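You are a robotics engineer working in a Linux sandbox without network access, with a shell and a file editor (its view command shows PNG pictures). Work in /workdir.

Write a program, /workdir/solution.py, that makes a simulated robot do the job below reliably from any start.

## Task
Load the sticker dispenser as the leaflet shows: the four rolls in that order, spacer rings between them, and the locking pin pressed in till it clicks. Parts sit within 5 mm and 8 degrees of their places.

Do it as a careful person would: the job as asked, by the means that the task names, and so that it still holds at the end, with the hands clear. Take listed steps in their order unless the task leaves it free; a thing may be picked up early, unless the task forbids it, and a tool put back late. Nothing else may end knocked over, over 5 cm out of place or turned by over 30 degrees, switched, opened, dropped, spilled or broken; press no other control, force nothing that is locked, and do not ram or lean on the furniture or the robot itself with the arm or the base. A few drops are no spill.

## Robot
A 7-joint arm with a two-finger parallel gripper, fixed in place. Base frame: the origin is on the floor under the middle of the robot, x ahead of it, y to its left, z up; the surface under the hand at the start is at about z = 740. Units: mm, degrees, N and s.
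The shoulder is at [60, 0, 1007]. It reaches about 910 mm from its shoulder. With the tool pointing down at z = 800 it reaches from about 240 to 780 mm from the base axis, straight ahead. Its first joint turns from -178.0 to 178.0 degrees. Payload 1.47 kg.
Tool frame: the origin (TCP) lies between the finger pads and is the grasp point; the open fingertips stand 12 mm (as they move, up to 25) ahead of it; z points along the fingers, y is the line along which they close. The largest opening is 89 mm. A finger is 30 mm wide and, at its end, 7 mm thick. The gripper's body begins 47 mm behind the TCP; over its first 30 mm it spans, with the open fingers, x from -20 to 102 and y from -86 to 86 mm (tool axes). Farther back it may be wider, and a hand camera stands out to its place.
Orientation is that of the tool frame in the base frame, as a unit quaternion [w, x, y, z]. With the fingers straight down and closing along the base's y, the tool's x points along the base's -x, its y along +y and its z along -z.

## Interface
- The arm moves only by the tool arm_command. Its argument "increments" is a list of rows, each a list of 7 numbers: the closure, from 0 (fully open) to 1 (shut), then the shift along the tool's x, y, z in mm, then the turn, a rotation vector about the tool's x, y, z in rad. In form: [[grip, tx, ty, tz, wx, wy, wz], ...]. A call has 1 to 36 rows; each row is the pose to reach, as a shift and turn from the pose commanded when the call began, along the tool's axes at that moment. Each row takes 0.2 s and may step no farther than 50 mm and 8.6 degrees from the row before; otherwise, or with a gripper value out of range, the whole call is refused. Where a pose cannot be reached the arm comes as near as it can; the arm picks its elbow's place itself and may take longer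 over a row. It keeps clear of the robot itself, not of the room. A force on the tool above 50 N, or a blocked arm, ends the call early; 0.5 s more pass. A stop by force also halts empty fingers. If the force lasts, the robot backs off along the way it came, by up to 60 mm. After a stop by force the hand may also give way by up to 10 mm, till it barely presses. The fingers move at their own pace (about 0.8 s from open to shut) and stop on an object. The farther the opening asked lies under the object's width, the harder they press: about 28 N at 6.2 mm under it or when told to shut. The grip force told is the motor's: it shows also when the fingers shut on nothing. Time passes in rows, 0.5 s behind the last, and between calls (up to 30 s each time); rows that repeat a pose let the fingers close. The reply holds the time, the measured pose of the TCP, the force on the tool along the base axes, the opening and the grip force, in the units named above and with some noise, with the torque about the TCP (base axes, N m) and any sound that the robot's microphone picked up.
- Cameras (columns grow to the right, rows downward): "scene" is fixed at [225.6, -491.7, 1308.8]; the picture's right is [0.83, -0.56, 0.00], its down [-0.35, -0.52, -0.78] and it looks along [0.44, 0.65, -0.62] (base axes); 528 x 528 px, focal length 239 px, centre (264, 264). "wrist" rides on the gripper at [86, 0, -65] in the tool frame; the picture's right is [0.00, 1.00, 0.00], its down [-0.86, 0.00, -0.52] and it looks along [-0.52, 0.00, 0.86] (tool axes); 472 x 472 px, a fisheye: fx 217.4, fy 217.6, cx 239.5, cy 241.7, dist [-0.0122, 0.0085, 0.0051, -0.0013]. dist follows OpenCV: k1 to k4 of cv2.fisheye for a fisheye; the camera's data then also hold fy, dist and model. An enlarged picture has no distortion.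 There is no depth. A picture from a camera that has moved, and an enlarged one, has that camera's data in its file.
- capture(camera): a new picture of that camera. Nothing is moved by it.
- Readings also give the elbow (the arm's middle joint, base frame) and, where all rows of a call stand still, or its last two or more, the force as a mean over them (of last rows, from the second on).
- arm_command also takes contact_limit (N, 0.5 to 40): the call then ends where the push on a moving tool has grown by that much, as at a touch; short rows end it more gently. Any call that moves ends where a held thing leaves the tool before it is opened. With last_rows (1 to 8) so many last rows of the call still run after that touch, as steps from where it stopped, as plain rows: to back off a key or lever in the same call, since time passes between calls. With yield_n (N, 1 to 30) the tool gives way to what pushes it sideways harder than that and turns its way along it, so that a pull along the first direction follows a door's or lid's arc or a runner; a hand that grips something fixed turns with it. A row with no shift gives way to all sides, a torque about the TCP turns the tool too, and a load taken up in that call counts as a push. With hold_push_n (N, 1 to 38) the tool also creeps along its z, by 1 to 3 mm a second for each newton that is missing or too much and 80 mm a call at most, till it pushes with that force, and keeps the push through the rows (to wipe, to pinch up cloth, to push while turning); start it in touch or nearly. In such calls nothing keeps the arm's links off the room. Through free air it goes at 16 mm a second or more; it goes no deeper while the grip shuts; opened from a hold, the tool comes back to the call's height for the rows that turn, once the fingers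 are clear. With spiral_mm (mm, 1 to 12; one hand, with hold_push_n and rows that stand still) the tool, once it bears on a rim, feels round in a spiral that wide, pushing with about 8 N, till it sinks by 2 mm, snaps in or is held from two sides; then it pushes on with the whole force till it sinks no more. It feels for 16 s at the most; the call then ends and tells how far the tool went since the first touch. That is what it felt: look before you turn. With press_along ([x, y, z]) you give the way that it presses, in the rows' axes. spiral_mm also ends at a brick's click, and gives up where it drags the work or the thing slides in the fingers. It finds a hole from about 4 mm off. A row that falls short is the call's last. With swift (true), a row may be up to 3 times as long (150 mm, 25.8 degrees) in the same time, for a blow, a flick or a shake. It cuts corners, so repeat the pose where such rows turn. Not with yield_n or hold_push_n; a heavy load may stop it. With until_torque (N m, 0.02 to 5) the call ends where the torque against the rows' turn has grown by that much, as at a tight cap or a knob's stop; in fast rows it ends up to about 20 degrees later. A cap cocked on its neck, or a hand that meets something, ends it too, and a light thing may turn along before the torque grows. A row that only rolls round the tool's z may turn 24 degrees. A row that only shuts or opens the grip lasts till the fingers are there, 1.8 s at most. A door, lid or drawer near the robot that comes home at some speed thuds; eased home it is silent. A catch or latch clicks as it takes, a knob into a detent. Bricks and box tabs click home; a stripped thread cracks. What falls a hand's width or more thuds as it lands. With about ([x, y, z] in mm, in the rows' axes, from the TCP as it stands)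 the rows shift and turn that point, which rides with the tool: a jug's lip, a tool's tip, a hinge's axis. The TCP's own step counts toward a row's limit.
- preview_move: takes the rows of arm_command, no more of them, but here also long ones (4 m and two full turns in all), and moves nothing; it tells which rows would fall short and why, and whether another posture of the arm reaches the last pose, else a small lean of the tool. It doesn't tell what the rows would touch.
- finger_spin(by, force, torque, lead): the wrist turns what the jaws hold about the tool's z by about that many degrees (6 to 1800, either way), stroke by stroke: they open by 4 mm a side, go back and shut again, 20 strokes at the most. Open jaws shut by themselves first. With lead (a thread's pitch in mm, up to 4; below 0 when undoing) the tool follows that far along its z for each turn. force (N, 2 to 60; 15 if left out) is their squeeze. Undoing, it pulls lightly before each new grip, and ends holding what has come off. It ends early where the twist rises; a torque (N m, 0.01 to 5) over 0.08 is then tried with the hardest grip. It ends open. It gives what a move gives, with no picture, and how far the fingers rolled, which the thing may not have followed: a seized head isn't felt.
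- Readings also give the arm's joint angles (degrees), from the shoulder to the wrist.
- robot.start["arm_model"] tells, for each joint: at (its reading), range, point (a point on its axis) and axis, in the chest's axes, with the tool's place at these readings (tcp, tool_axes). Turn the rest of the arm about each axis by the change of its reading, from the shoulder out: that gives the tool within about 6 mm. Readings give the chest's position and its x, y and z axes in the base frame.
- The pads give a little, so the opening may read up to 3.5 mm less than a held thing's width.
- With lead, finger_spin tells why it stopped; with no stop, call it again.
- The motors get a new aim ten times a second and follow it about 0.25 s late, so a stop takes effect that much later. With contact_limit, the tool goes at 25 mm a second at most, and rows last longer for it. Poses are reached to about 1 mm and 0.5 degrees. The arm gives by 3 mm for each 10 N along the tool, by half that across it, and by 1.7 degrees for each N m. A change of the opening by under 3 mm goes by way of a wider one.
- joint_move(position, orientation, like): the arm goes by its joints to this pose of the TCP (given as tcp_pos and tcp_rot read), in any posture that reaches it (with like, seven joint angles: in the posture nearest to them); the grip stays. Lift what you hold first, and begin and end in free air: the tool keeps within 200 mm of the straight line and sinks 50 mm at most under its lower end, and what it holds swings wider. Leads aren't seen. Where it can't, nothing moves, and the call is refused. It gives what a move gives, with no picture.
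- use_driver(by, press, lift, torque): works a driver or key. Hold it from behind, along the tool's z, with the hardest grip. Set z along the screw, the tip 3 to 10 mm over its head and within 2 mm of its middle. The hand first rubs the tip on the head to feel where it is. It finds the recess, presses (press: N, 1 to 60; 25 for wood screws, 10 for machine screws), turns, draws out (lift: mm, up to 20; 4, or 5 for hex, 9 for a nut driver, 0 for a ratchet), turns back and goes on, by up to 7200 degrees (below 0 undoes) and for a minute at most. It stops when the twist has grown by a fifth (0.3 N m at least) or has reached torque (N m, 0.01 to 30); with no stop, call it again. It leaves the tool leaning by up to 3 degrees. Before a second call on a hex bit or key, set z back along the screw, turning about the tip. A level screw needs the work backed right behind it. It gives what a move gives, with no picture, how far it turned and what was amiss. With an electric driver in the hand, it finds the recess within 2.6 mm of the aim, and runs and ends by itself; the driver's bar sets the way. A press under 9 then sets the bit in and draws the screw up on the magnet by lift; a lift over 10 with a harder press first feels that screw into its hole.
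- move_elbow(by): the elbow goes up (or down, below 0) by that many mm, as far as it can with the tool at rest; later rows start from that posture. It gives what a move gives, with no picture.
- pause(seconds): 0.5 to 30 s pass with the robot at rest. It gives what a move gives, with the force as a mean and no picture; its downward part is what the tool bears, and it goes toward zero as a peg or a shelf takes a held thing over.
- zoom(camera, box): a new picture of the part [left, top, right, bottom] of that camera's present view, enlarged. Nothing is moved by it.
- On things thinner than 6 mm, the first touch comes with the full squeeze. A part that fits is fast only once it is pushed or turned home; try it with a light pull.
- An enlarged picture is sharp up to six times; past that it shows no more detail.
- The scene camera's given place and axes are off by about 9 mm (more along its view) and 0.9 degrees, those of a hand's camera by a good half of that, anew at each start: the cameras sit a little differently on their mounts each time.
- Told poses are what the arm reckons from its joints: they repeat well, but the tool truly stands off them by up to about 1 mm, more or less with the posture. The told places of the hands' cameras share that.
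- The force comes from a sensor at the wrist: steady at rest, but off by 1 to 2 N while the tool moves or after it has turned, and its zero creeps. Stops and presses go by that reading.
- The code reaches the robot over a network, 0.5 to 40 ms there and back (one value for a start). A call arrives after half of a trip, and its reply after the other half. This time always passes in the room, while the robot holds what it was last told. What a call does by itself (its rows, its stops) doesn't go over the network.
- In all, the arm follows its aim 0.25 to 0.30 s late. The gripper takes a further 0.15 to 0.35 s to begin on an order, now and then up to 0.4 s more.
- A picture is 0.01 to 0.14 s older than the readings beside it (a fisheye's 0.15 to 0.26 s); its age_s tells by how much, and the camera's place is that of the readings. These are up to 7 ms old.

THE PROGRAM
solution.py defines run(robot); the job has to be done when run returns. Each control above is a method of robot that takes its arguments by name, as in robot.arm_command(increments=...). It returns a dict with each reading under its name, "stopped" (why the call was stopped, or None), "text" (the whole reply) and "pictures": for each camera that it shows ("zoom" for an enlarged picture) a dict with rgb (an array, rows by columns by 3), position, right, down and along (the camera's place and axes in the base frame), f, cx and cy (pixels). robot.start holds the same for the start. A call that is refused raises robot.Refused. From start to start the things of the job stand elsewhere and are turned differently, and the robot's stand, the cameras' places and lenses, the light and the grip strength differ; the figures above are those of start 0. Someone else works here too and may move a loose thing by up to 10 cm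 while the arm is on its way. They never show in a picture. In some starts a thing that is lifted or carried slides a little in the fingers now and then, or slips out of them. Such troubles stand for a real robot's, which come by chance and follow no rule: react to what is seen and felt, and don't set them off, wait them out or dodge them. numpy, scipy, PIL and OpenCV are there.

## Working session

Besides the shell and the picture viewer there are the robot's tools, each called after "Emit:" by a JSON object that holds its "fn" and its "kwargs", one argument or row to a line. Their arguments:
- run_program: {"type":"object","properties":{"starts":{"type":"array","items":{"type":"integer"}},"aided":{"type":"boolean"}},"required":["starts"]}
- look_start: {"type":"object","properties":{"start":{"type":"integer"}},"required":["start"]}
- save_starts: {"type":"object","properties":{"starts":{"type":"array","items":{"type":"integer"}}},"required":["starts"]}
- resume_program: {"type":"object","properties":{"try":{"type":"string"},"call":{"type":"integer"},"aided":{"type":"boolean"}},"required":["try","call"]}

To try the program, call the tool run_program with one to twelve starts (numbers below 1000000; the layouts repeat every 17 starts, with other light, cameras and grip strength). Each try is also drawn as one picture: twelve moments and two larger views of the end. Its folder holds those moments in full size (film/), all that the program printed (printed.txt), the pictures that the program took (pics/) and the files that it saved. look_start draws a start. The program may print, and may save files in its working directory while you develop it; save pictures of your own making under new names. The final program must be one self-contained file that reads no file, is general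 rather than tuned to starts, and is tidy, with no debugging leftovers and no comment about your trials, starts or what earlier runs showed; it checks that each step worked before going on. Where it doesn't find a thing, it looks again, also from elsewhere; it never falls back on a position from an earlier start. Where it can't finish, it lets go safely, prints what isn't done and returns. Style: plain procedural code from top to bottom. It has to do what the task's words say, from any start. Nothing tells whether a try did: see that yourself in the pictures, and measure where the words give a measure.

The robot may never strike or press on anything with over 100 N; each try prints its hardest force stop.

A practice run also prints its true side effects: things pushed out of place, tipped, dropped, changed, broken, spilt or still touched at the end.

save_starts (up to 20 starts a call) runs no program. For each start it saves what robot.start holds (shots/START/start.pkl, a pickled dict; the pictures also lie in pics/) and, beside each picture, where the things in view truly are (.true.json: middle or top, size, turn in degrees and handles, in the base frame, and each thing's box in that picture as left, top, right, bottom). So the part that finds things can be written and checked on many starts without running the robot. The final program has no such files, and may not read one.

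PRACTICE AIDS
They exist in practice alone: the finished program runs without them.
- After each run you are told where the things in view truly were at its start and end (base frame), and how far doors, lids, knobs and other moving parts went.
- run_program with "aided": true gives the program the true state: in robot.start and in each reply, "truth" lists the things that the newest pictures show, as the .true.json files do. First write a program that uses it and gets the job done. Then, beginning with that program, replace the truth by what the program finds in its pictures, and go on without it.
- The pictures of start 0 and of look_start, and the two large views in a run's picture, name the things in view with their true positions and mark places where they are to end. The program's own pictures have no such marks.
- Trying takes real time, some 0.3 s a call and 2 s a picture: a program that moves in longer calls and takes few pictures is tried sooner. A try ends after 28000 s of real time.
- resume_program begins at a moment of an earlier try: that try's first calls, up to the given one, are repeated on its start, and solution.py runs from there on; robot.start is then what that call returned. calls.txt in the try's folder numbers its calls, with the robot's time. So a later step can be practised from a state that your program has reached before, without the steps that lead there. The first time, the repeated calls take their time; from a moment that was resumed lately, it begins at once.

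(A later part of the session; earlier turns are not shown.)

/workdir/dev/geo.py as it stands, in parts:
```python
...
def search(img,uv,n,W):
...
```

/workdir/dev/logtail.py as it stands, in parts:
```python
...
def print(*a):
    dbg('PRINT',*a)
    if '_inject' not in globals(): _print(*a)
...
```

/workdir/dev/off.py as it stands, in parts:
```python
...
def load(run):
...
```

```bash
cd /workdir; cat > dev/rep.py <<'E'
import sys,re,pickle,numpy as np
for run in sys.argv[1:]:
    D=pickle.load(open(f'/workdir/runs/{run}/log2.pkl','rb')); L={e['n']:e for e in D['log']}; print('\n==',run)
    def truth(n,key):
        y=[]
        for k in range(n,n+22):
            e=L.get(k)
            y=[(*[int(c) for c in t['centre']],t.get('tilt')) for t in (e and e.get('truth') or []) if key in t['name'] and 'cradle' not in t['name']]
            y=[t for t in y if not (key=='ring' and (t[2] in (776,777,813,814) and t[3]==90))]
            if y and k>n+3: break
        return y
    disp=None
    for e in D['log']:
        for t in e.get('truth') or []:
            if 'dispenser' in t['name']:
                if disp is not None and np.linalg.norm(np.subtract(t['centre'],disp))>4: print(e['n'],'DISPENSER MOVED',t['centre'],e['stack'][2:6])
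                if disp is None or np.linalg.norm(np.subtract(t['centre'],disp))>4: disp=t['centre']
    for l in open(f'/workdir/runs/{run}/mylog.txt'):
        m=re.match(r'\[(\d+)\] (.*)',l.rstrip())
        if not m: continue
        n,t=int(m[1]),re.sub(r'(\d\.\d)\d+',r'\1',re.sub(r'\s+',' ',m[2]))
        if t.startswith(('SHIFT','HOOK','DROP','LOST','NO GOOD')): print(n,t,end='; ')
        elif t.startswith('PRINT'):
            t=t.replace('PRINT Trying again: ','!').replace('the part ','').replace(' has slipped out of the fingers',' slipped')
            if 'slipped' in t:
                e=L[n]; t+=f" @{'<'.join(e['stack'][2:5])} {[int(c) for c in e['tcp_pos']]} -> {truth(n+1,re.search(chr(39)+'([a-z]+)',t)[1])}"
            print(n,t[:190])
        elif t.startswith('arm_command set_opening<let_go<lay_down') and 'w 88' in t: print(n,'laid',end='; ')
E
python3 dev/rep.py 025_start102 025_start110 025_start111 025_start103
```

```text
== 025_start102
28 HOOK ('find_disc', 'blue'); 28 SHIFT [-51.8 -25.8 0. ]; 48 HOOK ('pick_up', 'blue'); 48 SHIFT [-25.2 68.1 0. ]; 53 !the last look does not show 'blue'
83 HOOK ('thread_disc', 'blue'); 83 SHIFT [36.0 8.1 0. ]; 94 !'blue' slipped @travel<survey<find_dispenser [355, -352, 1059] -> [(340, -336, 752, 0)]
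120 !'blue' slipped @feel<<genexpr><pick_up [336, -336, 813] -> [(345, -336, 752, 0)]
159 laid; 185 !'blue' slipped @travel<survey<find_dispenser [643, -214, 1060] -> [(502, -159, 757, 10)]
218 laid; 259 HOOK ('find_disc', 'ring 1'); 259 SHIFT [ 28.5 -24.5 0. ]; 280 !'ring 1' slipped @travel<thread_disc<new [481, 226, 859] -> [(468, 409, 6, 180)]
327 HOOK ('find_disc', 'red'); 327 SHIFT [-34.6 89.2 0. ]; 355 HOOK ('thread_disc', 'red'); 355 SHIFT [ 25.1 -68.8 0. ]; 364 !'red' slipped @travel<survey<find_dispenser [512, 79, 1059] -> [(353, -546, 27, 90)]
438 PRINT Not done: 'red' is not to be found. Still to be put on: red, ring 2, yellow, ring 3, green, pin.

== 025_start110
41 !'blue' slipped @feel<<genexpr><pick_up [748, -100, 839] -> [(741, -132, 775, 90)]
67 HOOK ('thread_disc', 'blue'); 67 SHIFT [-22.5 68.4 0. ]; 76 laid; 121 HOOK ('find_disc', 'ring 1'); 121 SHIFT [-60.3 -29.6 0. ]; 161 !'ring 1' is not lined up with the rod
265 HOOK ('find_disc', 'ring 3'); 265 SHIFT [-19.0 95.2 0. ]; 286 HOOK ('pick_up', 'ring 3'); 286 SHIFT [-48.7 19.9 0. ]; 291 !the last look does not show 'ring 3'
313 HOOK ('thread_disc', 'ring 3'); 313 SHIFT [ -4.4 -45.3 0. ]; 320 !'ring 3' slipped @travel<survey<find_dispenser [491, -157, 1058] -> [(124, -150, 52, 180)]
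464 PRINT Not done: 'ring 3' is not to be found. Still to be put on: ring 3, green, pin.

== 025_start111
289 DISPENSER MOVED [502.0, -416.0, 794.0] ['travel', 'thread_disc', 'new', 'load_disc']
38 HOOK ('pick_up', 'blue'); 38 SHIFT [ 0.1 35.4 0. ]; 43 !the last look does not show 'blue'
61 HOOK ('thread_disc', 'blue'); 61 SHIFT [-72.7 23.6 0. ]; 106 HOOK ('thread_disc', 'ring 1'); 106 SHIFT [-57.8 -0.9 0. ]; 116 !'ring 1' slipped @travel<survey<find_dispenser [541, 51, 1060] -> [(208, 78, 52, 180)]
176 HOOK ('find_disc', 'red'); 176 SHIFT [ -4.4 -16.3 0. ]; 182 HOOK ('pick_up', 'red'); 182 SHIFT [-23.4 17.2 0. ]; 187 !the last look does not show 'red'
205 HOOK ('thread_disc', 'red'); 205 SHIFT [ 41.7 -61.6 0. ]; 210 !'red' slipped @travel<survey<find_dispenser [163, -469, 1049] -> [(247, -480, 767, 90)]
241 !'red' slipped @travel<survey<find_dispenser [218, -346, 986] -> [(227, -378, 752, 180)]
276 laid; 318 laid; 381 HOOK ('thread_disc', 'ring 2'); 381 SHIFT [-12.1 -16.6 0. ]; 439 HOOK ('look_at_rod', 'yellow'); 439 SHIFT [-28.5 7.0 0. ]; 457 HOOK ('find_disc', 'ring 3'); 457 SHIFT [ -4.0 -66.1 0. ]; 614 PRINT Not done: 'ring 3' is not to be found. Still to be put on: ring 3, green, pin.

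== 025_start103
38 HOOK ('pick_up', 'blue'); 38 SHIFT [-29.3 -24.4 0. ]; 43 !the last look does not show 'blue'
80 HOOK ('pick_up', 'ring 1'); 80 SHIFT [-6.0 11.4 0. ]; 85 !the last look does not show 'ring 1'
99 HOOK ('thread_disc', 'ring 1'); 99 SHIFT [-4.5 50.1 0. ]; 138 HOOK ('pick_up', 'red'); 138 SHIFT [-80.4 14.8 0. ]; 143 !the last look does not show 'red'
235 HOOK ('find_disc', 'yellow'); 235 SHIFT [90.9 -9.0 0. ]; 268 HOOK ('thread_disc', 'yellow'); 268 SHIFT [47.5 5.7 0. ]; 304 HOOK ('find_disc', 'ring 3'); 304 SHIFT [ 63.7 -21.1 0. ]; 348 HOOK ('find_disc', 'green'); 348 SHIFT [ 7.6 44.6 0. ]; 368 HOOK ('thread_disc', 'green'); 368 SHIFT [53.5 57.6 0. ]; 431 HOOK ('start_pin', 'pin'); 431 SHIFT [-65.1 -61.6 0. ]; 465 HOOK ('press_pin', 'pin'); 465 SHIFT [-21.9 -94.4 0. ]; 490 PRINT Done: blue, ring 1, red, ring 2, yellow, ring 3, green and the pin are in place.
```

```bash
cd /workdir; awk -F'[][]' '$2>=255 && $2<=292' runs/025_start111/mylog.txt | sed -E 's/arm_command //; s/<load_disc//; s/ J \[.*\]  / /' | grep -E "carry|dispenser|held|thread_disc|lay_down|grip " | grep -v "zoom\|capture\|set_open" | cut -c1-170; echo; awk -F'[][]' '$2>=156 && $2<=166' runs/025_start110/mylog.txt | sed -E 's/arm_command //; s/<load_disc//; s/ J \[.*\]  / /' | grep -v "zoom\|capture" | cut -c1-170; for s in 102 103 110 111; do grep "\] dispenser" runs/025_start$s/mylog.txt | awk '$3<0.62 {printf "%s %.2f; ",$1,$3}'; echo; done
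```

```text
[261] grip red 62 [-0.09  0.   -1.  ] [ 0.  0. 17.] 54.00 {'opening': np.float64(71.0), 'backward': True} 0 5.00 [array([ 0.,  0., 55.])]
[261] grip red 87 [ 0.82  0.   -0.57] [-10.   0.  10.] 54.00 {'opening': np.float64(71.0), 'backward': True} 2 55.00 [array([ 0.,  0., 55.])]
[269] carry 1 26 120 8.27
[270] rest<travel<lay_down 28 [119.4, -499.3, 860.2] F [0.2, 1.3, 0.0] w 53.60 
[271] rest<move<lay_down 5 [119.1, -498.5, 814.1] F [0.1, 1.3, -0.1] w 53.60 
[272] <genexpr><feel<lay_down 20 [119.4, -499.1, 768.5] F [0.0, 0.0, 0.2] w 53.60 stopped in row 20: the force on the tool changed by as much as was asked; the commanded 
[273] <genexpr><feel<lay_down 1 [119.5, -499.0, 768.5] F [0.2, 0.2, 0.4] w 53.60 stopped in row 1: the force on the tool changed by as much as was asked; the commanded po
[275] rest<follow<let_go<lay_down 11 [153.5, -495.5, 900.5] F [-0.1, 0.2, -0.1] w 70.40 
[280] grip red 21 [-1.  0.  0.] [4.6 0.  2. ] 54.00 {'opening': np.float64(71.0), 'backward': True} 14 1.05 [array([ 0.,  0., 55.])]
[288] carry 4 22 128 -0.02
[289] rest<travel<thread_disc<new 24 [590.5, -488.4, 869.1] F [0.1, -0.3, -0.3] w 53.20 
[290] dispenser 0.20706698 [-0.05 -1.54  0.  ] -1.07
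[290] carry 1 20 320 0.00
[291] rest<travel<survey<find_dispenser 22 [139.5, -452.5, 1059.9] F [-0.4, 0.4, -1.2] w 53.20 
[292] carry 1 11 320 10.00

[156] dispenser 0.9583333 [0.51 1.67 0.  ] 0.19
[157] held ring 1 0.8852452 [-0.04  0.03 -0.19] [-0.   -0.7  -0.15]
[157] held ring 1 0.88428414 [ 0.06  0.02 -0.29] [-0.   -0.9  -0.14]
[158] rest<move<thread_disc<new 3 [754.7, 244.2, 862.0] F [0.6, -0.3, -0.9] w 57.60 
[159] <genexpr><feel<thread_disc<new 10 [755.2, 244.6, 817.1] F [-0.2, -0.1, 0.0] w 57.60 
[160] held ring 1 0.886253 [0.2  0.33 0.19] [ 0.   -0.02 -0.16]
[160] held ring 1 0.88992697 [0.32 0.34 0.09] [ 0.   -0.1  -0.14]
[161] dispenser 0.3962264 [-0.11 -0.49  0.  ] -0.23
[161] PRINT Trying again: the part 'ring 1' is not lined up with the rod
[162] recover<regroup 6 [755.4, 244.1, 900.4] F [0.3, -0.2, 0.0] w 57.60 
[162] carry 1 3 160 0.00
[163] rest<travel<thread_disc<new 5 [755.4, 244.7, 869.1] F [0.0, 0.1, -0.2] w 57.60 
[164] dispenser 0.9775011 [ 0.01 -1.2   0.  ] -0.11
[165] held ring 1 0.8715708 [ 0.12 -0.36 -0.35] [-0.   -0.08 -0.04]
[165] held ring 1 0.86037356 [ 0.19 -0.36 -0.42] [-0.   -0.14 -0.03]
[166] rest<move<thread_disc<new 3 [755.5, 242.6, 861.9] F [0.1, 0.2, 0.3] w 57.60 
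[85] 0.21; [176] 0.19; [232] 0.23; [359] 0.20; 
[101] 0.15; [270] 0.22; [370] 0.26; [435] 0.36; [469] 0.13; 
[90] 0.12; [161] 0.40; [315] 0.12; 
[65] 0.22; [109] 0.24; [145] 0.21; [209] 0.17; [240] 0.19; [290] 0.21; [384] 0.26; [441] 0.30; 
```

```bash
cd /workdir; wc -l src/*.py; cat dev/build.sh
```

```text
  244 src/p1_shapes.py
  239 src/p2_vision.py
  202 src/p3_search.py
  267 src/p4_motion.py
  225 src/p5_job.py
  288 src/p6_handle.py
  270 src/p7_load.py
 1735 total
#!/bin/bash
# build.sh [log [extra.py]] : log keeps the '#D ' lines and appends the logger
cd /workdir
if [ "$1" = log ]; then (cat src/p*.py | sed -E 's/^(\s*)#D /\1/'; [ -n "$2" ] && cat $2; cat dev/logtail.py) > solution.py
else cat src/p*.py | grep -v '^\s*#D ' > solution.py; fi
python3 -c "import ast;ast.parse(open('solution.py').read())" && wc -l solution.py
```

```bash
cd /workdir; cat src/p1_shapes.py src/p2_vision.py
```

```text
"""Load the sticker dispenser: rolls and spacer rings in the leaflet's order, then the locking pin.

Everything is found with the wrist camera, by fitting the known shapes to its pictures.
Lengths are in mm, angles in degrees, poses are 4 x 4 matrices in the base frame.
"""
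from functools import cache
from itertools import islice, permutations, product

import cv2
import numpy as np
from scipy.spatial import ConvexHull
from scipy.spatial.transform import Rotation

X, Y, Z = np.eye(3)
ROLLS = ("red", "green", "blue", "yellow")

# The arm.
SHOULDER = np.array([60.0, 0.0, 1007.0])
UPPER_ARM, FOREARM, FOREARM_BEND, WRIST_OFFSET, WRIST_LENGTH = 297.7, 351.2, 12.75, 76.0, 247.0
FULL_OPENING = 88.8
TRAVEL_HEIGHT, CARRY_HEIGHT = 160.0, 120.0  # of the TCP over the table; the lower one with a disc
# The dispenser: origin under the middle of its plate, x along the rod to its tip.
PLATE = np.array([119.6, 54.6, 12.6])  # half its length, half its width, its height
ROD_HEIGHT, ROD_RADIUS = 75.0, 12.0
ROD_ROOT, ROD_HOLE, ROD_TIP = -102.0, 42.1, 58.1
# The pin: origin in the middle of its head, x along it to its tip.
HEAD_HALF, HEAD_RADIUS, PIN_COLLAR, PIN_TIP = 9.8, 8.75, 25.9, 52.9
PIN_START, PIN_HOME = 14.0, PIN_TIP - PIN_COLLAR  # how deep it goes in freely, and when it is home
# The leaflet: origin in the middle of its lower edge, x to the reader's right, y away from the reader.
SHEET_UP = np.array([0.0, np.sin(np.radians(25)), np.cos(np.radians(25))])
# The places on which the table is mapped.
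GRID_STEP = 5.0
GRID = np.stack(np.meshgrid(np.arange(-300, 1100, GRID_STEP), np.arange(-1000, 1000, GRID_STEP), [0.0]), -1)[:, :, 0]

arm = {}    # the robot, its last readings and the pose last commanded
world = {}  # what has been found out so far


class Trouble(Exception):
    """A step went wrong and may be tried again."""


class Lost(Exception):
    """The job cannot be finished."""


# ---------------------------------------------------------------- poses

def unit(v):
    return v / np.linalg.norm(v, axis=-1, keepdims=True)


def heading(angle):
    return np.array([np.cos(np.radians(angle)), np.sin(np.radians(angle)), 0.0])


def bearing(v):
    return np.degrees(np.arctan2(v[1], v[0]))


def wrap(angle):
    return (angle + 180) % 360 - 180


def turn(degrees):
    """The rotation for a rotation vector given in degrees."""
    return Rotation.from_rotvec(degrees, degrees=True).as_matrix()


def turn_of(rotation):
    return Rotation.from_matrix(rotation).as_rotvec(degrees=True)


def angle_between(a, b):
    return np.degrees(np.arccos(np.clip(unit(a) @ unit(b), -1, 1)))


def turn_onto(a, b):
    """The shortest rotation that takes direction a to direction b."""
    axis = np.cross(a, b)
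    return turn(axis / (np.linalg.norm(axis) + 1e-12) * angle_between(a, b))


def frame(rotation=np.eye(3), place=(0, 0, 0)):
    pose = np.eye(4)
    pose[:3, :3], pose[:3, 3] = rotation, place
    return pose


def along(axis, place):
    """A pose whose x runs along the axis and whose y is level."""
    return frame(turn(Z * bearing(axis)) @ turn(Y * (angle_between(axis, Z) - 90)), place)


def shifted(pose, by):
    return frame(pose[:3, :3], pose[:3, 3] + by)


def apply(pose, points):
    return np.asarray(points, float) @ pose[:3, :3].T + pose[:3, 3]


def inverse(pose):
    return frame(pose[:3, :3].T, -pose[:3, 3] @ pose[:3, :3])


def distance(a, b):
    return np.linalg.norm(a[:3, 3] - b[:3, 3])


# ---------------------------------------------------------------- shapes, made of convex solids

def box(xs, ys, zs):
    return np.array(list(product(xs, ys, zs)), float)


def lathe(profile, height=0.0, sides=40):
    """The corners of a body turned about x, from pairs of x and radius."""
    angles = np.arange(sides) * 2 * np.pi / sides
    return np.array([[x, r * np.cos(a), height + r * np.sin(a)] for x, r in profile for a in angles])


def curve(points, normals):
    """A closed line on a surface, as edge samples: point, direction and the normals on its two sides."""
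    directions = unit(np.roll(points, -1, 0) - np.roll(points, 1, 0))
    normals = np.broadcast_to(normals, points.shape)
    return np.stack([points, directions, normals, normals], 1)


def make_shape(solids, curves=(), spacing=4.0):
    """Faces and edge samples of a thing, from pairs of corner points and colour."""
    faces, edges, colours = [], [], []
    for corners, colour in solids:
        hull = ConvexHull(corners)
        faces.append(np.unique(hull.equations.round(5), axis=0))
        for i, k in product(range(len(hull.simplices)), range(3)):
            j = hull.neighbors[i, k]
            first, second = hull.equations[i, :3], hull.equations[j, :3]
            if j > i and first @ second < 0.99999:
                a, b = corners[np.delete(hull.simplices[i], k)]
                count = max(1, round(np.linalg.norm(b - a) / spacing))
                edges += [[a + (b - a) * (s + 0.5) / count, unit(b - a), first, second] for s in range(count)]
                colours += [colour] * count
    for samples in curves:
        edges += list(samples)
        colours += [""] * len(samples)
    points = np.vstack([np.array(edges)[:, 0]] + [corners for corners, _ in solids])
    bounds = np.array([[corners.min(0), corners.max(0)] for corners, _ in solids])
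    return {"faces": faces, "edges": np.array(edges), "colours": np.array(colours), "points": points,
            "bounds": bounds, "size": np.linalg.norm(points, axis=1).max() + 15}


def disc_shape(radius, half, bore, colour):
    bores = [curve(lathe([(side * half, bore)], sides=28), side * X) for side in (-1, 1)]
    shape = make_shape([(lathe([(-half, radius), (half, radius)], sides=48), colour)], bores, 3.0)
    return shape | {"radius": radius, "half": half}


def dispenser_shape(*load):
    corner = [(12.7 + 20 * np.cos(a), 88.5 + 20 * np.sin(a)) for a in np.radians(np.arange(10, 91, 20))]
    upright = np.array([[x, side * y, z] for x in (ROD_ROOT - 9.5, ROD_ROOT) for side in (-1, 1)
                        for y, z in corner + [(44.6, 12)]])
    rod = lathe([(ROD_ROOT, ROD_RADIUS), (ROD_TIP - 5, ROD_RADIUS), (ROD_TIP, 7.8)], ROD_HEIGHT, 32)
    rim = np.array([3.05 * heading(a) for a in range(0, 360, 15)])
    rim[:, 2] = np.sqrt(ROD_RADIUS ** 2 - rim[:, 1] ** 2)
    hole = curve(rim + [ROD_HOLE, 0, ROD_HEIGHT], unit(rim * [0, 1, 1]))
    plate = box((-1, 1), (-1, 1), (0.12, 1)) * PLATE
    return make_shape([(plate, "grey"), (upright, "grey"), (rod, ""), *load], [hole])


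def leaflet_shape():
    def patch(left, right, low, high, front):
        return np.array([x * X + v * SHEET_UP + y * Y for x, v, y in box((left, right), (low, high), (front, 0.5))])
    return make_shape([(patch(-210, 210, 0, 292, 0), "white"), (patch(56, 196, 14.5, 80, -0.1), "dark")], spacing=10)


def cradle_shape(half, rails_end, *extras):
    rails = [box((5 - half, rails_end), (13 * side, 26 * side), (8, 13)) for side in (-1, 1)]
    return make_shape([(part, "wood") for part in (box((-half, half), (-40, 40), (1, 8)), *rails, *extras)])


def pin_shape():
    head = lathe([(-HEAD_HALF, 7.8), (1.2 - HEAD_HALF, HEAD_RADIUS), (HEAD_HALF, HEAD_RADIUS)], sides=24)
    collar = lathe([(HEAD_HALF, 4.86), (PIN_COLLAR, 4.86)], sides=20)
    shaft = lathe([(PIN_COLLAR, 2.97), (PIN_TIP - 1.5, 2.97), (PIN_TIP, 1.8)], sides=16)
    shape = make_shape([(head, "black"), (collar, "steel"), (shaft, "steel")], spacing=1.5)
    return shape | {"radius": HEAD_RADIUS, "half": HEAD_HALF}


def tip_reach(opening):
    """How far the fingertips stand ahead of the TCP: they swing on links."""
    return np.sqrt(55 ** 2 - (opening / 2 - 8.9) ** 2) - 30


def hand_corners(opening):
    """The hand's solids in the tool frame: the fingers first, the camera last."""
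    tip, inner = tip_reach(opening), opening / 2
    knuckle = min(inner + 52, 86)
    finger = [np.vstack([box((-15, 15), (inner, inner + 7), (tip - 41, tip - 3)),
                         box((-12, 12), (inner, inner + 7), (tip,))]),
              box((-11, 11), (inner + 7, inner + 14), (tip - 45, tip - 10)),
              np.array([[x, y, z] for x in (-13, 13) for y, z in [(inner + 3, tip - 41), (inner + 19, tip - 40),
                        (knuckle, tip - 66), (knuckle, tip - 80), (12, -50)]])]
    body = np.vstack([box((-25, 25), (-53, 53), (-47,)), box((-40, 40), (-57, 57), (-150, -290))])
    return (finger + [part * [1, -1, 1] for part in finger]
            + [body, box((-55, -28), (-16, 16), (-120, -76)), box((62, 104), (-22, 22), (-95, -47))])


@cache
def hand_shape(opening):
    return make_shape([(corners, "") for corners in hand_corners(opening)], spacing=5)


def kind_of(name):
    return name.split()[0]


def shape_of(name):
    return SHAPES[kind_of(name)]


def gap(shape, pose, other, other_pose, least):
    """About how far two things are apart, if that is under the least gap so far; below 0 they overlap."""
    relative = inverse(other_pose) @ pose
    for mover, at, thing in (shape, relative, other), (other, inverse(relative), shape):
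        points, (lows, highs) = at[:3, :3] @ mover["points"].T + at[:3, 3:], thing["bounds"].transpose(1, 0, 2)
        for k in np.flatnonzero(np.maximum(lows - points.max(1), points.min(1) - highs).max(1) < least):
            outside, planes = np.maximum(lows[k, :, None] - points, points - highs[k, :, None]).max(0), thing["faces"][k]
            heights = (planes[:, :3] @ points[:, outside < least] + planes[:, 3:]).max(0)
            least = np.maximum(heights, outside[outside < least]).min(initial=least)
    return least


def placed(faces, pose):
    """The solids' faces, moved to a pose."""
    return [planes @ inverse(pose) for planes in faces]


SHAPES = {colour: disc_shape(27.0, 11.9, 13.3, colour) for colour in ROLLS} | {
    "ring": disc_shape(28.85, 5.95, 14.0, "white"), "dispenser": dispenser_shape(), "leaflet": leaflet_shape(),
    "cradle": cradle_shape(145, 104, box((112, 142), (-15, 15), (8, 38))), "tray": cradle_shape(80, 75),
    "pin": pin_shape()}


# ---------------------------------------------------------------- pictures

def camera_pose(picture):
    axes = np.column_stack([picture["right"], picture["down"], picture["along"]])
    return frame(Rotation.from_matrix(axes).as_matrix(), picture["position"])


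def make_view(picture, opening):
    """A wrist picture with its lens, the tool's pose, and the hand as something that hides things."""
    tool = camera_pose(picture) @ inverse(world["told mount"])
    hand = [ConvexHull(corners).equations for corners in hand_corners(opening)[:-2]]
    lens = {key: picture[key] for key in ("f", "fy", "cx", "cy", "dist") if key in picture}
    image = cv2.GaussianBlur(picture["rgb"].astype(np.float32), (0, 0), 0.9)
    return lens | {"tool": tool, "hand": placed(hand, tool), "image": image, "layers": {}}


def camera_of(view):
    return view["tool"] @ world["mount"]


def project(view, points, camera=None):
    local = apply(inverse(camera_of(view) if camera is None else camera), points)
    if view.get("dist") is None:
        flat = local[..., :2] / np.maximum(local[..., 2:], 1e-3)
    else:
        off_axis = np.linalg.norm(local[..., :2], axis=-1, keepdims=True) + 1e-9
        angle = np.arctan2(off_axis, local[..., 2:])
        bent = angle * (1 + sum(k * angle ** (2 * i + 2) for i, k in enumerate(view["dist"])))
        flat = local[..., :2] / off_axis * np.where(angle < 1.5, bent, 9)
    return flat * [view["f"], view.get("fy", view["f"])] + [view["cx"] - 0.5, view["cy"] - 0.5]


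def in_picture(view, pixels):
    inside = ((pixels > 2) & (pixels < np.array(view["image"].shape[1::-1]) - 3)).all(-1)
    if view.get("dist") is not None:
        inside &= np.linalg.norm(pixels - [view["cx"], view["cy"]], axis=-1) < 1.06 * view["f"]
    return inside


def pixels_per_mm(view, point):
    return view["f"] / np.linalg.norm(point - camera_of(view)[:3, 3])


def sample(image, pixels):
    grid = np.clip(pixels, -5, 5000).astype(np.float32).reshape(-1, pixels.shape[-2], 2)
    values = cv2.remap(image, grid, None, cv2.INTER_LINEAR, borderMode=cv2.BORDER_REPLICATE)
    return values.reshape(pixels.shape[:-1] + image.shape[2:])


def tints(colours):
    """Redness, blueness and brightness as logarithms, measured from the table's colour."""
    red, green, blue = np.moveaxis(np.log((colours + 8) / (world["table colour"] + 8)), -1, 0)
    return red - green, blue - green, (red + green + blue) / 3


def learn_table_colour(image):
    """The table's colour stands for the light and the camera's colour cast."""
    colours = image.reshape(-1, 3) + 1
    redness, yellowness = np.log(colours[:, 0] / colours[:, 1]), np.log(colours[:, 1] / colours[:, 2])
    tan = (yellowness > 0.2) & (yellowness < 0.85) & (redness > -0.12) & (redness < 0.3) & (colours[:, 1] > 60)
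    world["table colour"] = np.median(colours[tan], 0)


def colour_mask(image, colour):
    """How surely each pixel has the colour, from 0 to 1."""
    red, blue, light = tints(image)
    margins = {
        "red": [red - 0.26],
        "green": [-0.27 - red, 0.25 - blue],
        "blue": [blue - 0.45, -0.15 - red],
        "yellow": [-0.16 - blue, 0.2 - red],
        "wood": [red - 0.06, 0.24 - red, blue + 0.12, 0.2 - blue],
        "table": [0.06 - abs(red), 0.1 - abs(blue), light + 0.7],
        "white": [blue - 0.12, 0.35 - blue, red + 0.17, 0.04 - red, (light + 0.3) / 3],
        "grey": [blue - 0.2, 0.52 - blue, red + 0.27, -0.02 - red],
        "dark": [blue - 0.1, red + 0.3, 0.05 - red, (-0.35 - light) / 3],
        "steel": [blue - 0.1, 0.5 - blue, red + 0.25, 0.04 - red],
        "black": [blue - 0.08, 0.48 - blue, red + 0.25, 0.04 - red, (-0.3 - light) / 3],
    }[colour]
    return np.clip(np.minimum.reduce(margins) / 0.06 + 0.5, 0, 1).astype(np.float32)


def layer(view, colour, blur=0.0):
    """A colour's mask, or without a colour the picture itself, blurred by about that many pixels."""
    key = colour, round(2 * np.log2(blur + 0.5))
    if key not in view["layers"]:
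        plain = colour_mask(view["image"], colour) if colour else view["image"]
        view["layers"][key] = cv2.GaussianBlur(plain, (0, 0), 2 ** (key[1] / 2))
    return view["layers"][key]


def hidden(points, eye, solids, skin=0.4):
    """Which points lie behind one of the solids, seen from the eye."""
    behind = np.zeros(len(points), bool)
    for planes in solids:
        height = points @ planes[:, :3].T + planes[:, 3] + skin
        rise = (eye - points) @ planes[:, :3].T + 1e-9
        crossing = -height / rise
        behind |= np.where(rise < 0, crossing, 0).max(1, initial=0) < np.where(rise > 0, crossing, 1).min(1, initial=1)
    return behind


def outline(shape, pose, view, others, most=500):
    """The shape's edges that the view should show.

    Gives their points, the directions across them (outward at a silhouette), the colours inside the
    silhouettes, and the share of the edges that is in plain view.
    """
    eye = camera_of(view)[:3, 3]
    own_eye = apply(inverse(pose), eye)
    points, directions, first, second = np.moveaxis(shape["edges"], 1, 0)
    sight = unit(own_eye - points)
    a, b, bend = (first * sight).sum(1), (second * sight).sum(1), (first * second).sum(1)
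    silhouette = a * b < 0
    chosen = np.flatnonzero(silhouette | ((np.minimum(a, b) > 0.25) & ((bend < 0.85) | (bend > 0.99999))))
    chosen = chosen[np.unique(np.linspace(0, len(chosen) - 1, most).astype(int))]
    chosen = chosen[~hidden(points[chosen], own_eye, shape["faces"])]
    across = unit(np.cross(directions[chosen], sight[chosen]) + 1e-9)
    across *= np.where((across * (first + second)[chosen]).sum(1) < 0, -1, 1)[:, None]
    points = apply(pose, points[chosen])
    seen = in_picture(view, project(view, points)) & ~hidden(points, eye, view["hand"] + list(others), -0.7)
    colours = np.where(silhouette[chosen], shape["colours"][chosen], "")
    return points[seen], across[seen] @ pose[:3, :3].T, colours[seen], seen.sum() / max(len(seen), 1)


def rate(shape, pose, shifts, views, blur, others):
    """For each shift of the pose: how well do colour borders and edges follow the shape's outline?"""
    scores = np.zeros(len(shifts))
    for view in views:
        points, across, colours, share = outline(shape, pose, view, others, 120)
        if len(points) < 8:
            continue
        pixels = 0.6 * blur * pixels_per_mm(view, pose[:3, 3])
        inner, outer = (project(view, points + side * blur * across + shifts[:, None]) for side in (-1, 1))
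        image = layer(view, "", pixels)
        fits = 0.4 * np.minimum(np.linalg.norm(sample(image, inner) - sample(image, outer), axis=-1) / 40, 1)
        for colour in set(colours) - {""}:
            mask, these = layer(view, colour, pixels), colours == colour
            fits[:, these] += sample(mask, inner[:, these]) - sample(mask, outer[:, these])
        scores += (fits * in_picture(view, outer)).mean(1) * min(1, share / 0.6)
    return scores / len(views)


def sweep(shape, poses, spans, step, views, others=(), keep=3):
    """Try each pose on a grid of shifts along the span vectors; give the best few."""
    ticks = [np.linspace(-1, 1, 2 * int(np.ceil(np.linalg.norm(span) / step)) + 1) for span in spans]
    shifts = np.array(list(product(*ticks))) @ np.array(spans, float)
    rated = []
    for pose in poses:
        scores = rate(shape, pose, shifts, views, step, others)
        rated.append((scores.max(), shifted(pose, shifts[scores.argmax()])))
    return sorted(rated, key=lambda entry: -entry[0])[:keep]


def find_edges(view, points, across, colours, reach):
    """The picture's edge next to each point, within a reach in mm: pixel, normal, strength, offset."""
    pixels = project(view, points)
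    normals = unit(project(view, points + 0.1 * across) - pixels)
    width = max(2.0, reach * pixels_per_mm(view, points.mean(0)))
    steps = np.arange(-np.ceil(width) - 1.5, np.ceil(width) + 2, 0.5)
    lines = pixels[:, None] + steps[:, None] * normals[:, None]
    profile = sum(sample(view["image"], lines + k * normals[:, None, ::-1] * [1, -1]) for k in (-2, 0, 2)) / 3
    slope = np.linalg.norm(profile[:, 4:] - profile[:, :-4], axis=2) / 2
    before, middle, after, steps = slope[:, :-2], slope[:, 1:-1], slope[:, 2:], steps[3:-3]
    merit = np.where((middle >= before) & (middle > after), middle ** 0.7 * np.exp(-(steps / width) ** 2), 0)
    for colour in set(colours) - {""}:
        these = colours == colour
        inner, outer = (sample(layer(view, colour), lines[these, 3:-3] + k * normals[these, None]) for k in (-3, 3))
        merit[these] *= 0.25 + np.clip(inner - outer, -0.2, 1)
    best = np.arange(len(points)), merit.argmax(1)
    vertex = (before[best] - after[best]) / (2 * (before[best] - 2 * middle[best] + after[best]) - 1e-6)
    offsets = steps[best[1]] + 0.5 * np.clip(vertex, -0.5, 0.5)
    strength = np.clip((middle[best] - 1) / 4, 0, 1) * (merit[best] > 0)
    return pixels + offsets[:, None] * normals, normals, strength, offsets


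def support(shape, pose, views, others=(), enough=0.6):
    """The share of the shape's expected edges that the pictures do show, from 0 to 1.

    A view counts for less where not enough of the shape is in plain view.
    """
    shares = []
    for view in views:
        points, across, colours, share = outline(shape, pose, view, others)
        if len(points) >= 8:
            _, _, strength, offsets = find_edges(view, points, across, colours, 1.0)
            tolerance = max(1.0, 0.6 * pixels_per_mm(view, points.mean(0)))
            shares.append(np.mean(strength * (abs(offsets) < tolerance)) * min(1, share / enough))
    return sum(shares) / len(views)


def refine(shape, pose, views, reaches, leeway, others=(), axes=np.eye(3), calibrate=False):
    """Pull the shape onto the pictures' edges, looking for them ever nearer.

    leeway is how unsure the pose is: shifts along the axes and turns about them.
    With calibrate, the camera's place on the hand is fitted along with it.
    """
    leeway = np.array(list(leeway) + ([6, 6, 6, 0.8, 0.8, 0.8] if calibrate else [0] * 6), float)
    free, change, mount = np.flatnonzero(leeway), np.zeros(12), world["mount"]

    def poses(values):
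        return (frame(turn(axes @ values[3:6]) @ pose[:3, :3], pose[:3, 3] + axes @ values[:3]),
                mount @ frame(turn(values[9:]), values[6:9]))

    def errors(values, matches):
        thing, camera = poses(values)
        return np.concatenate([((project(view, apply(thing, own), view["tool"] @ camera) - goal) * normals).sum(1)
                               for view, own, goal, normals in matches])

    for reach in reaches:
        thing, matches, weights, widths = poses(change)[0], [], [], []
        for view in views:
            points, across, colours, _ = outline(shape, thing, view, others)
            if len(points) >= 8:
                goal, normals, strength, _ = find_edges(view, points, across, colours, reach)
                scale = pixels_per_mm(view, points.mean(0))
                matches.append((view, apply(inverse(thing), points), goal, normals))
                weights += list(strength / max(1.5, 0.5 * scale) ** 2)
                widths += [0.4 * max(2.0, reach * scale)] * len(points)
        if not matches:
            break
        now = errors(change, matches)
        slopes = np.column_stack([(errors(change + 0.01 * np.eye(12)[k], matches) - now) / 0.01 for k in free])
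        step = np.zeros(len(free))
        for _ in range(5):
            trust = np.array(weights) / (1 + ((now + slopes @ step) / widths) ** 2) ** 2
            step = -np.linalg.solve(slopes.T @ (slopes * trust[:, None]) + np.diag(leeway[free] ** -2),
                                    slopes.T @ (trust * now) + change[free] / leeway[free] ** 2)
        change[free] += step
        world["mount"] = poses(change)[1]
    return poses(change)[0]


def best_fit(shape, guesses, views, reaches, leeway, others=(), axes=np.eye(3), enough=0.6):
    """Refine each guess; give the best support and its pose."""
    fits = [refine(shape, guess, views, reaches, leeway, others, axes) for guess in guesses]
    return max(((support(shape, fit, views, others, enough), fit) for fit in fits), key=lambda entry: entry[0])
```

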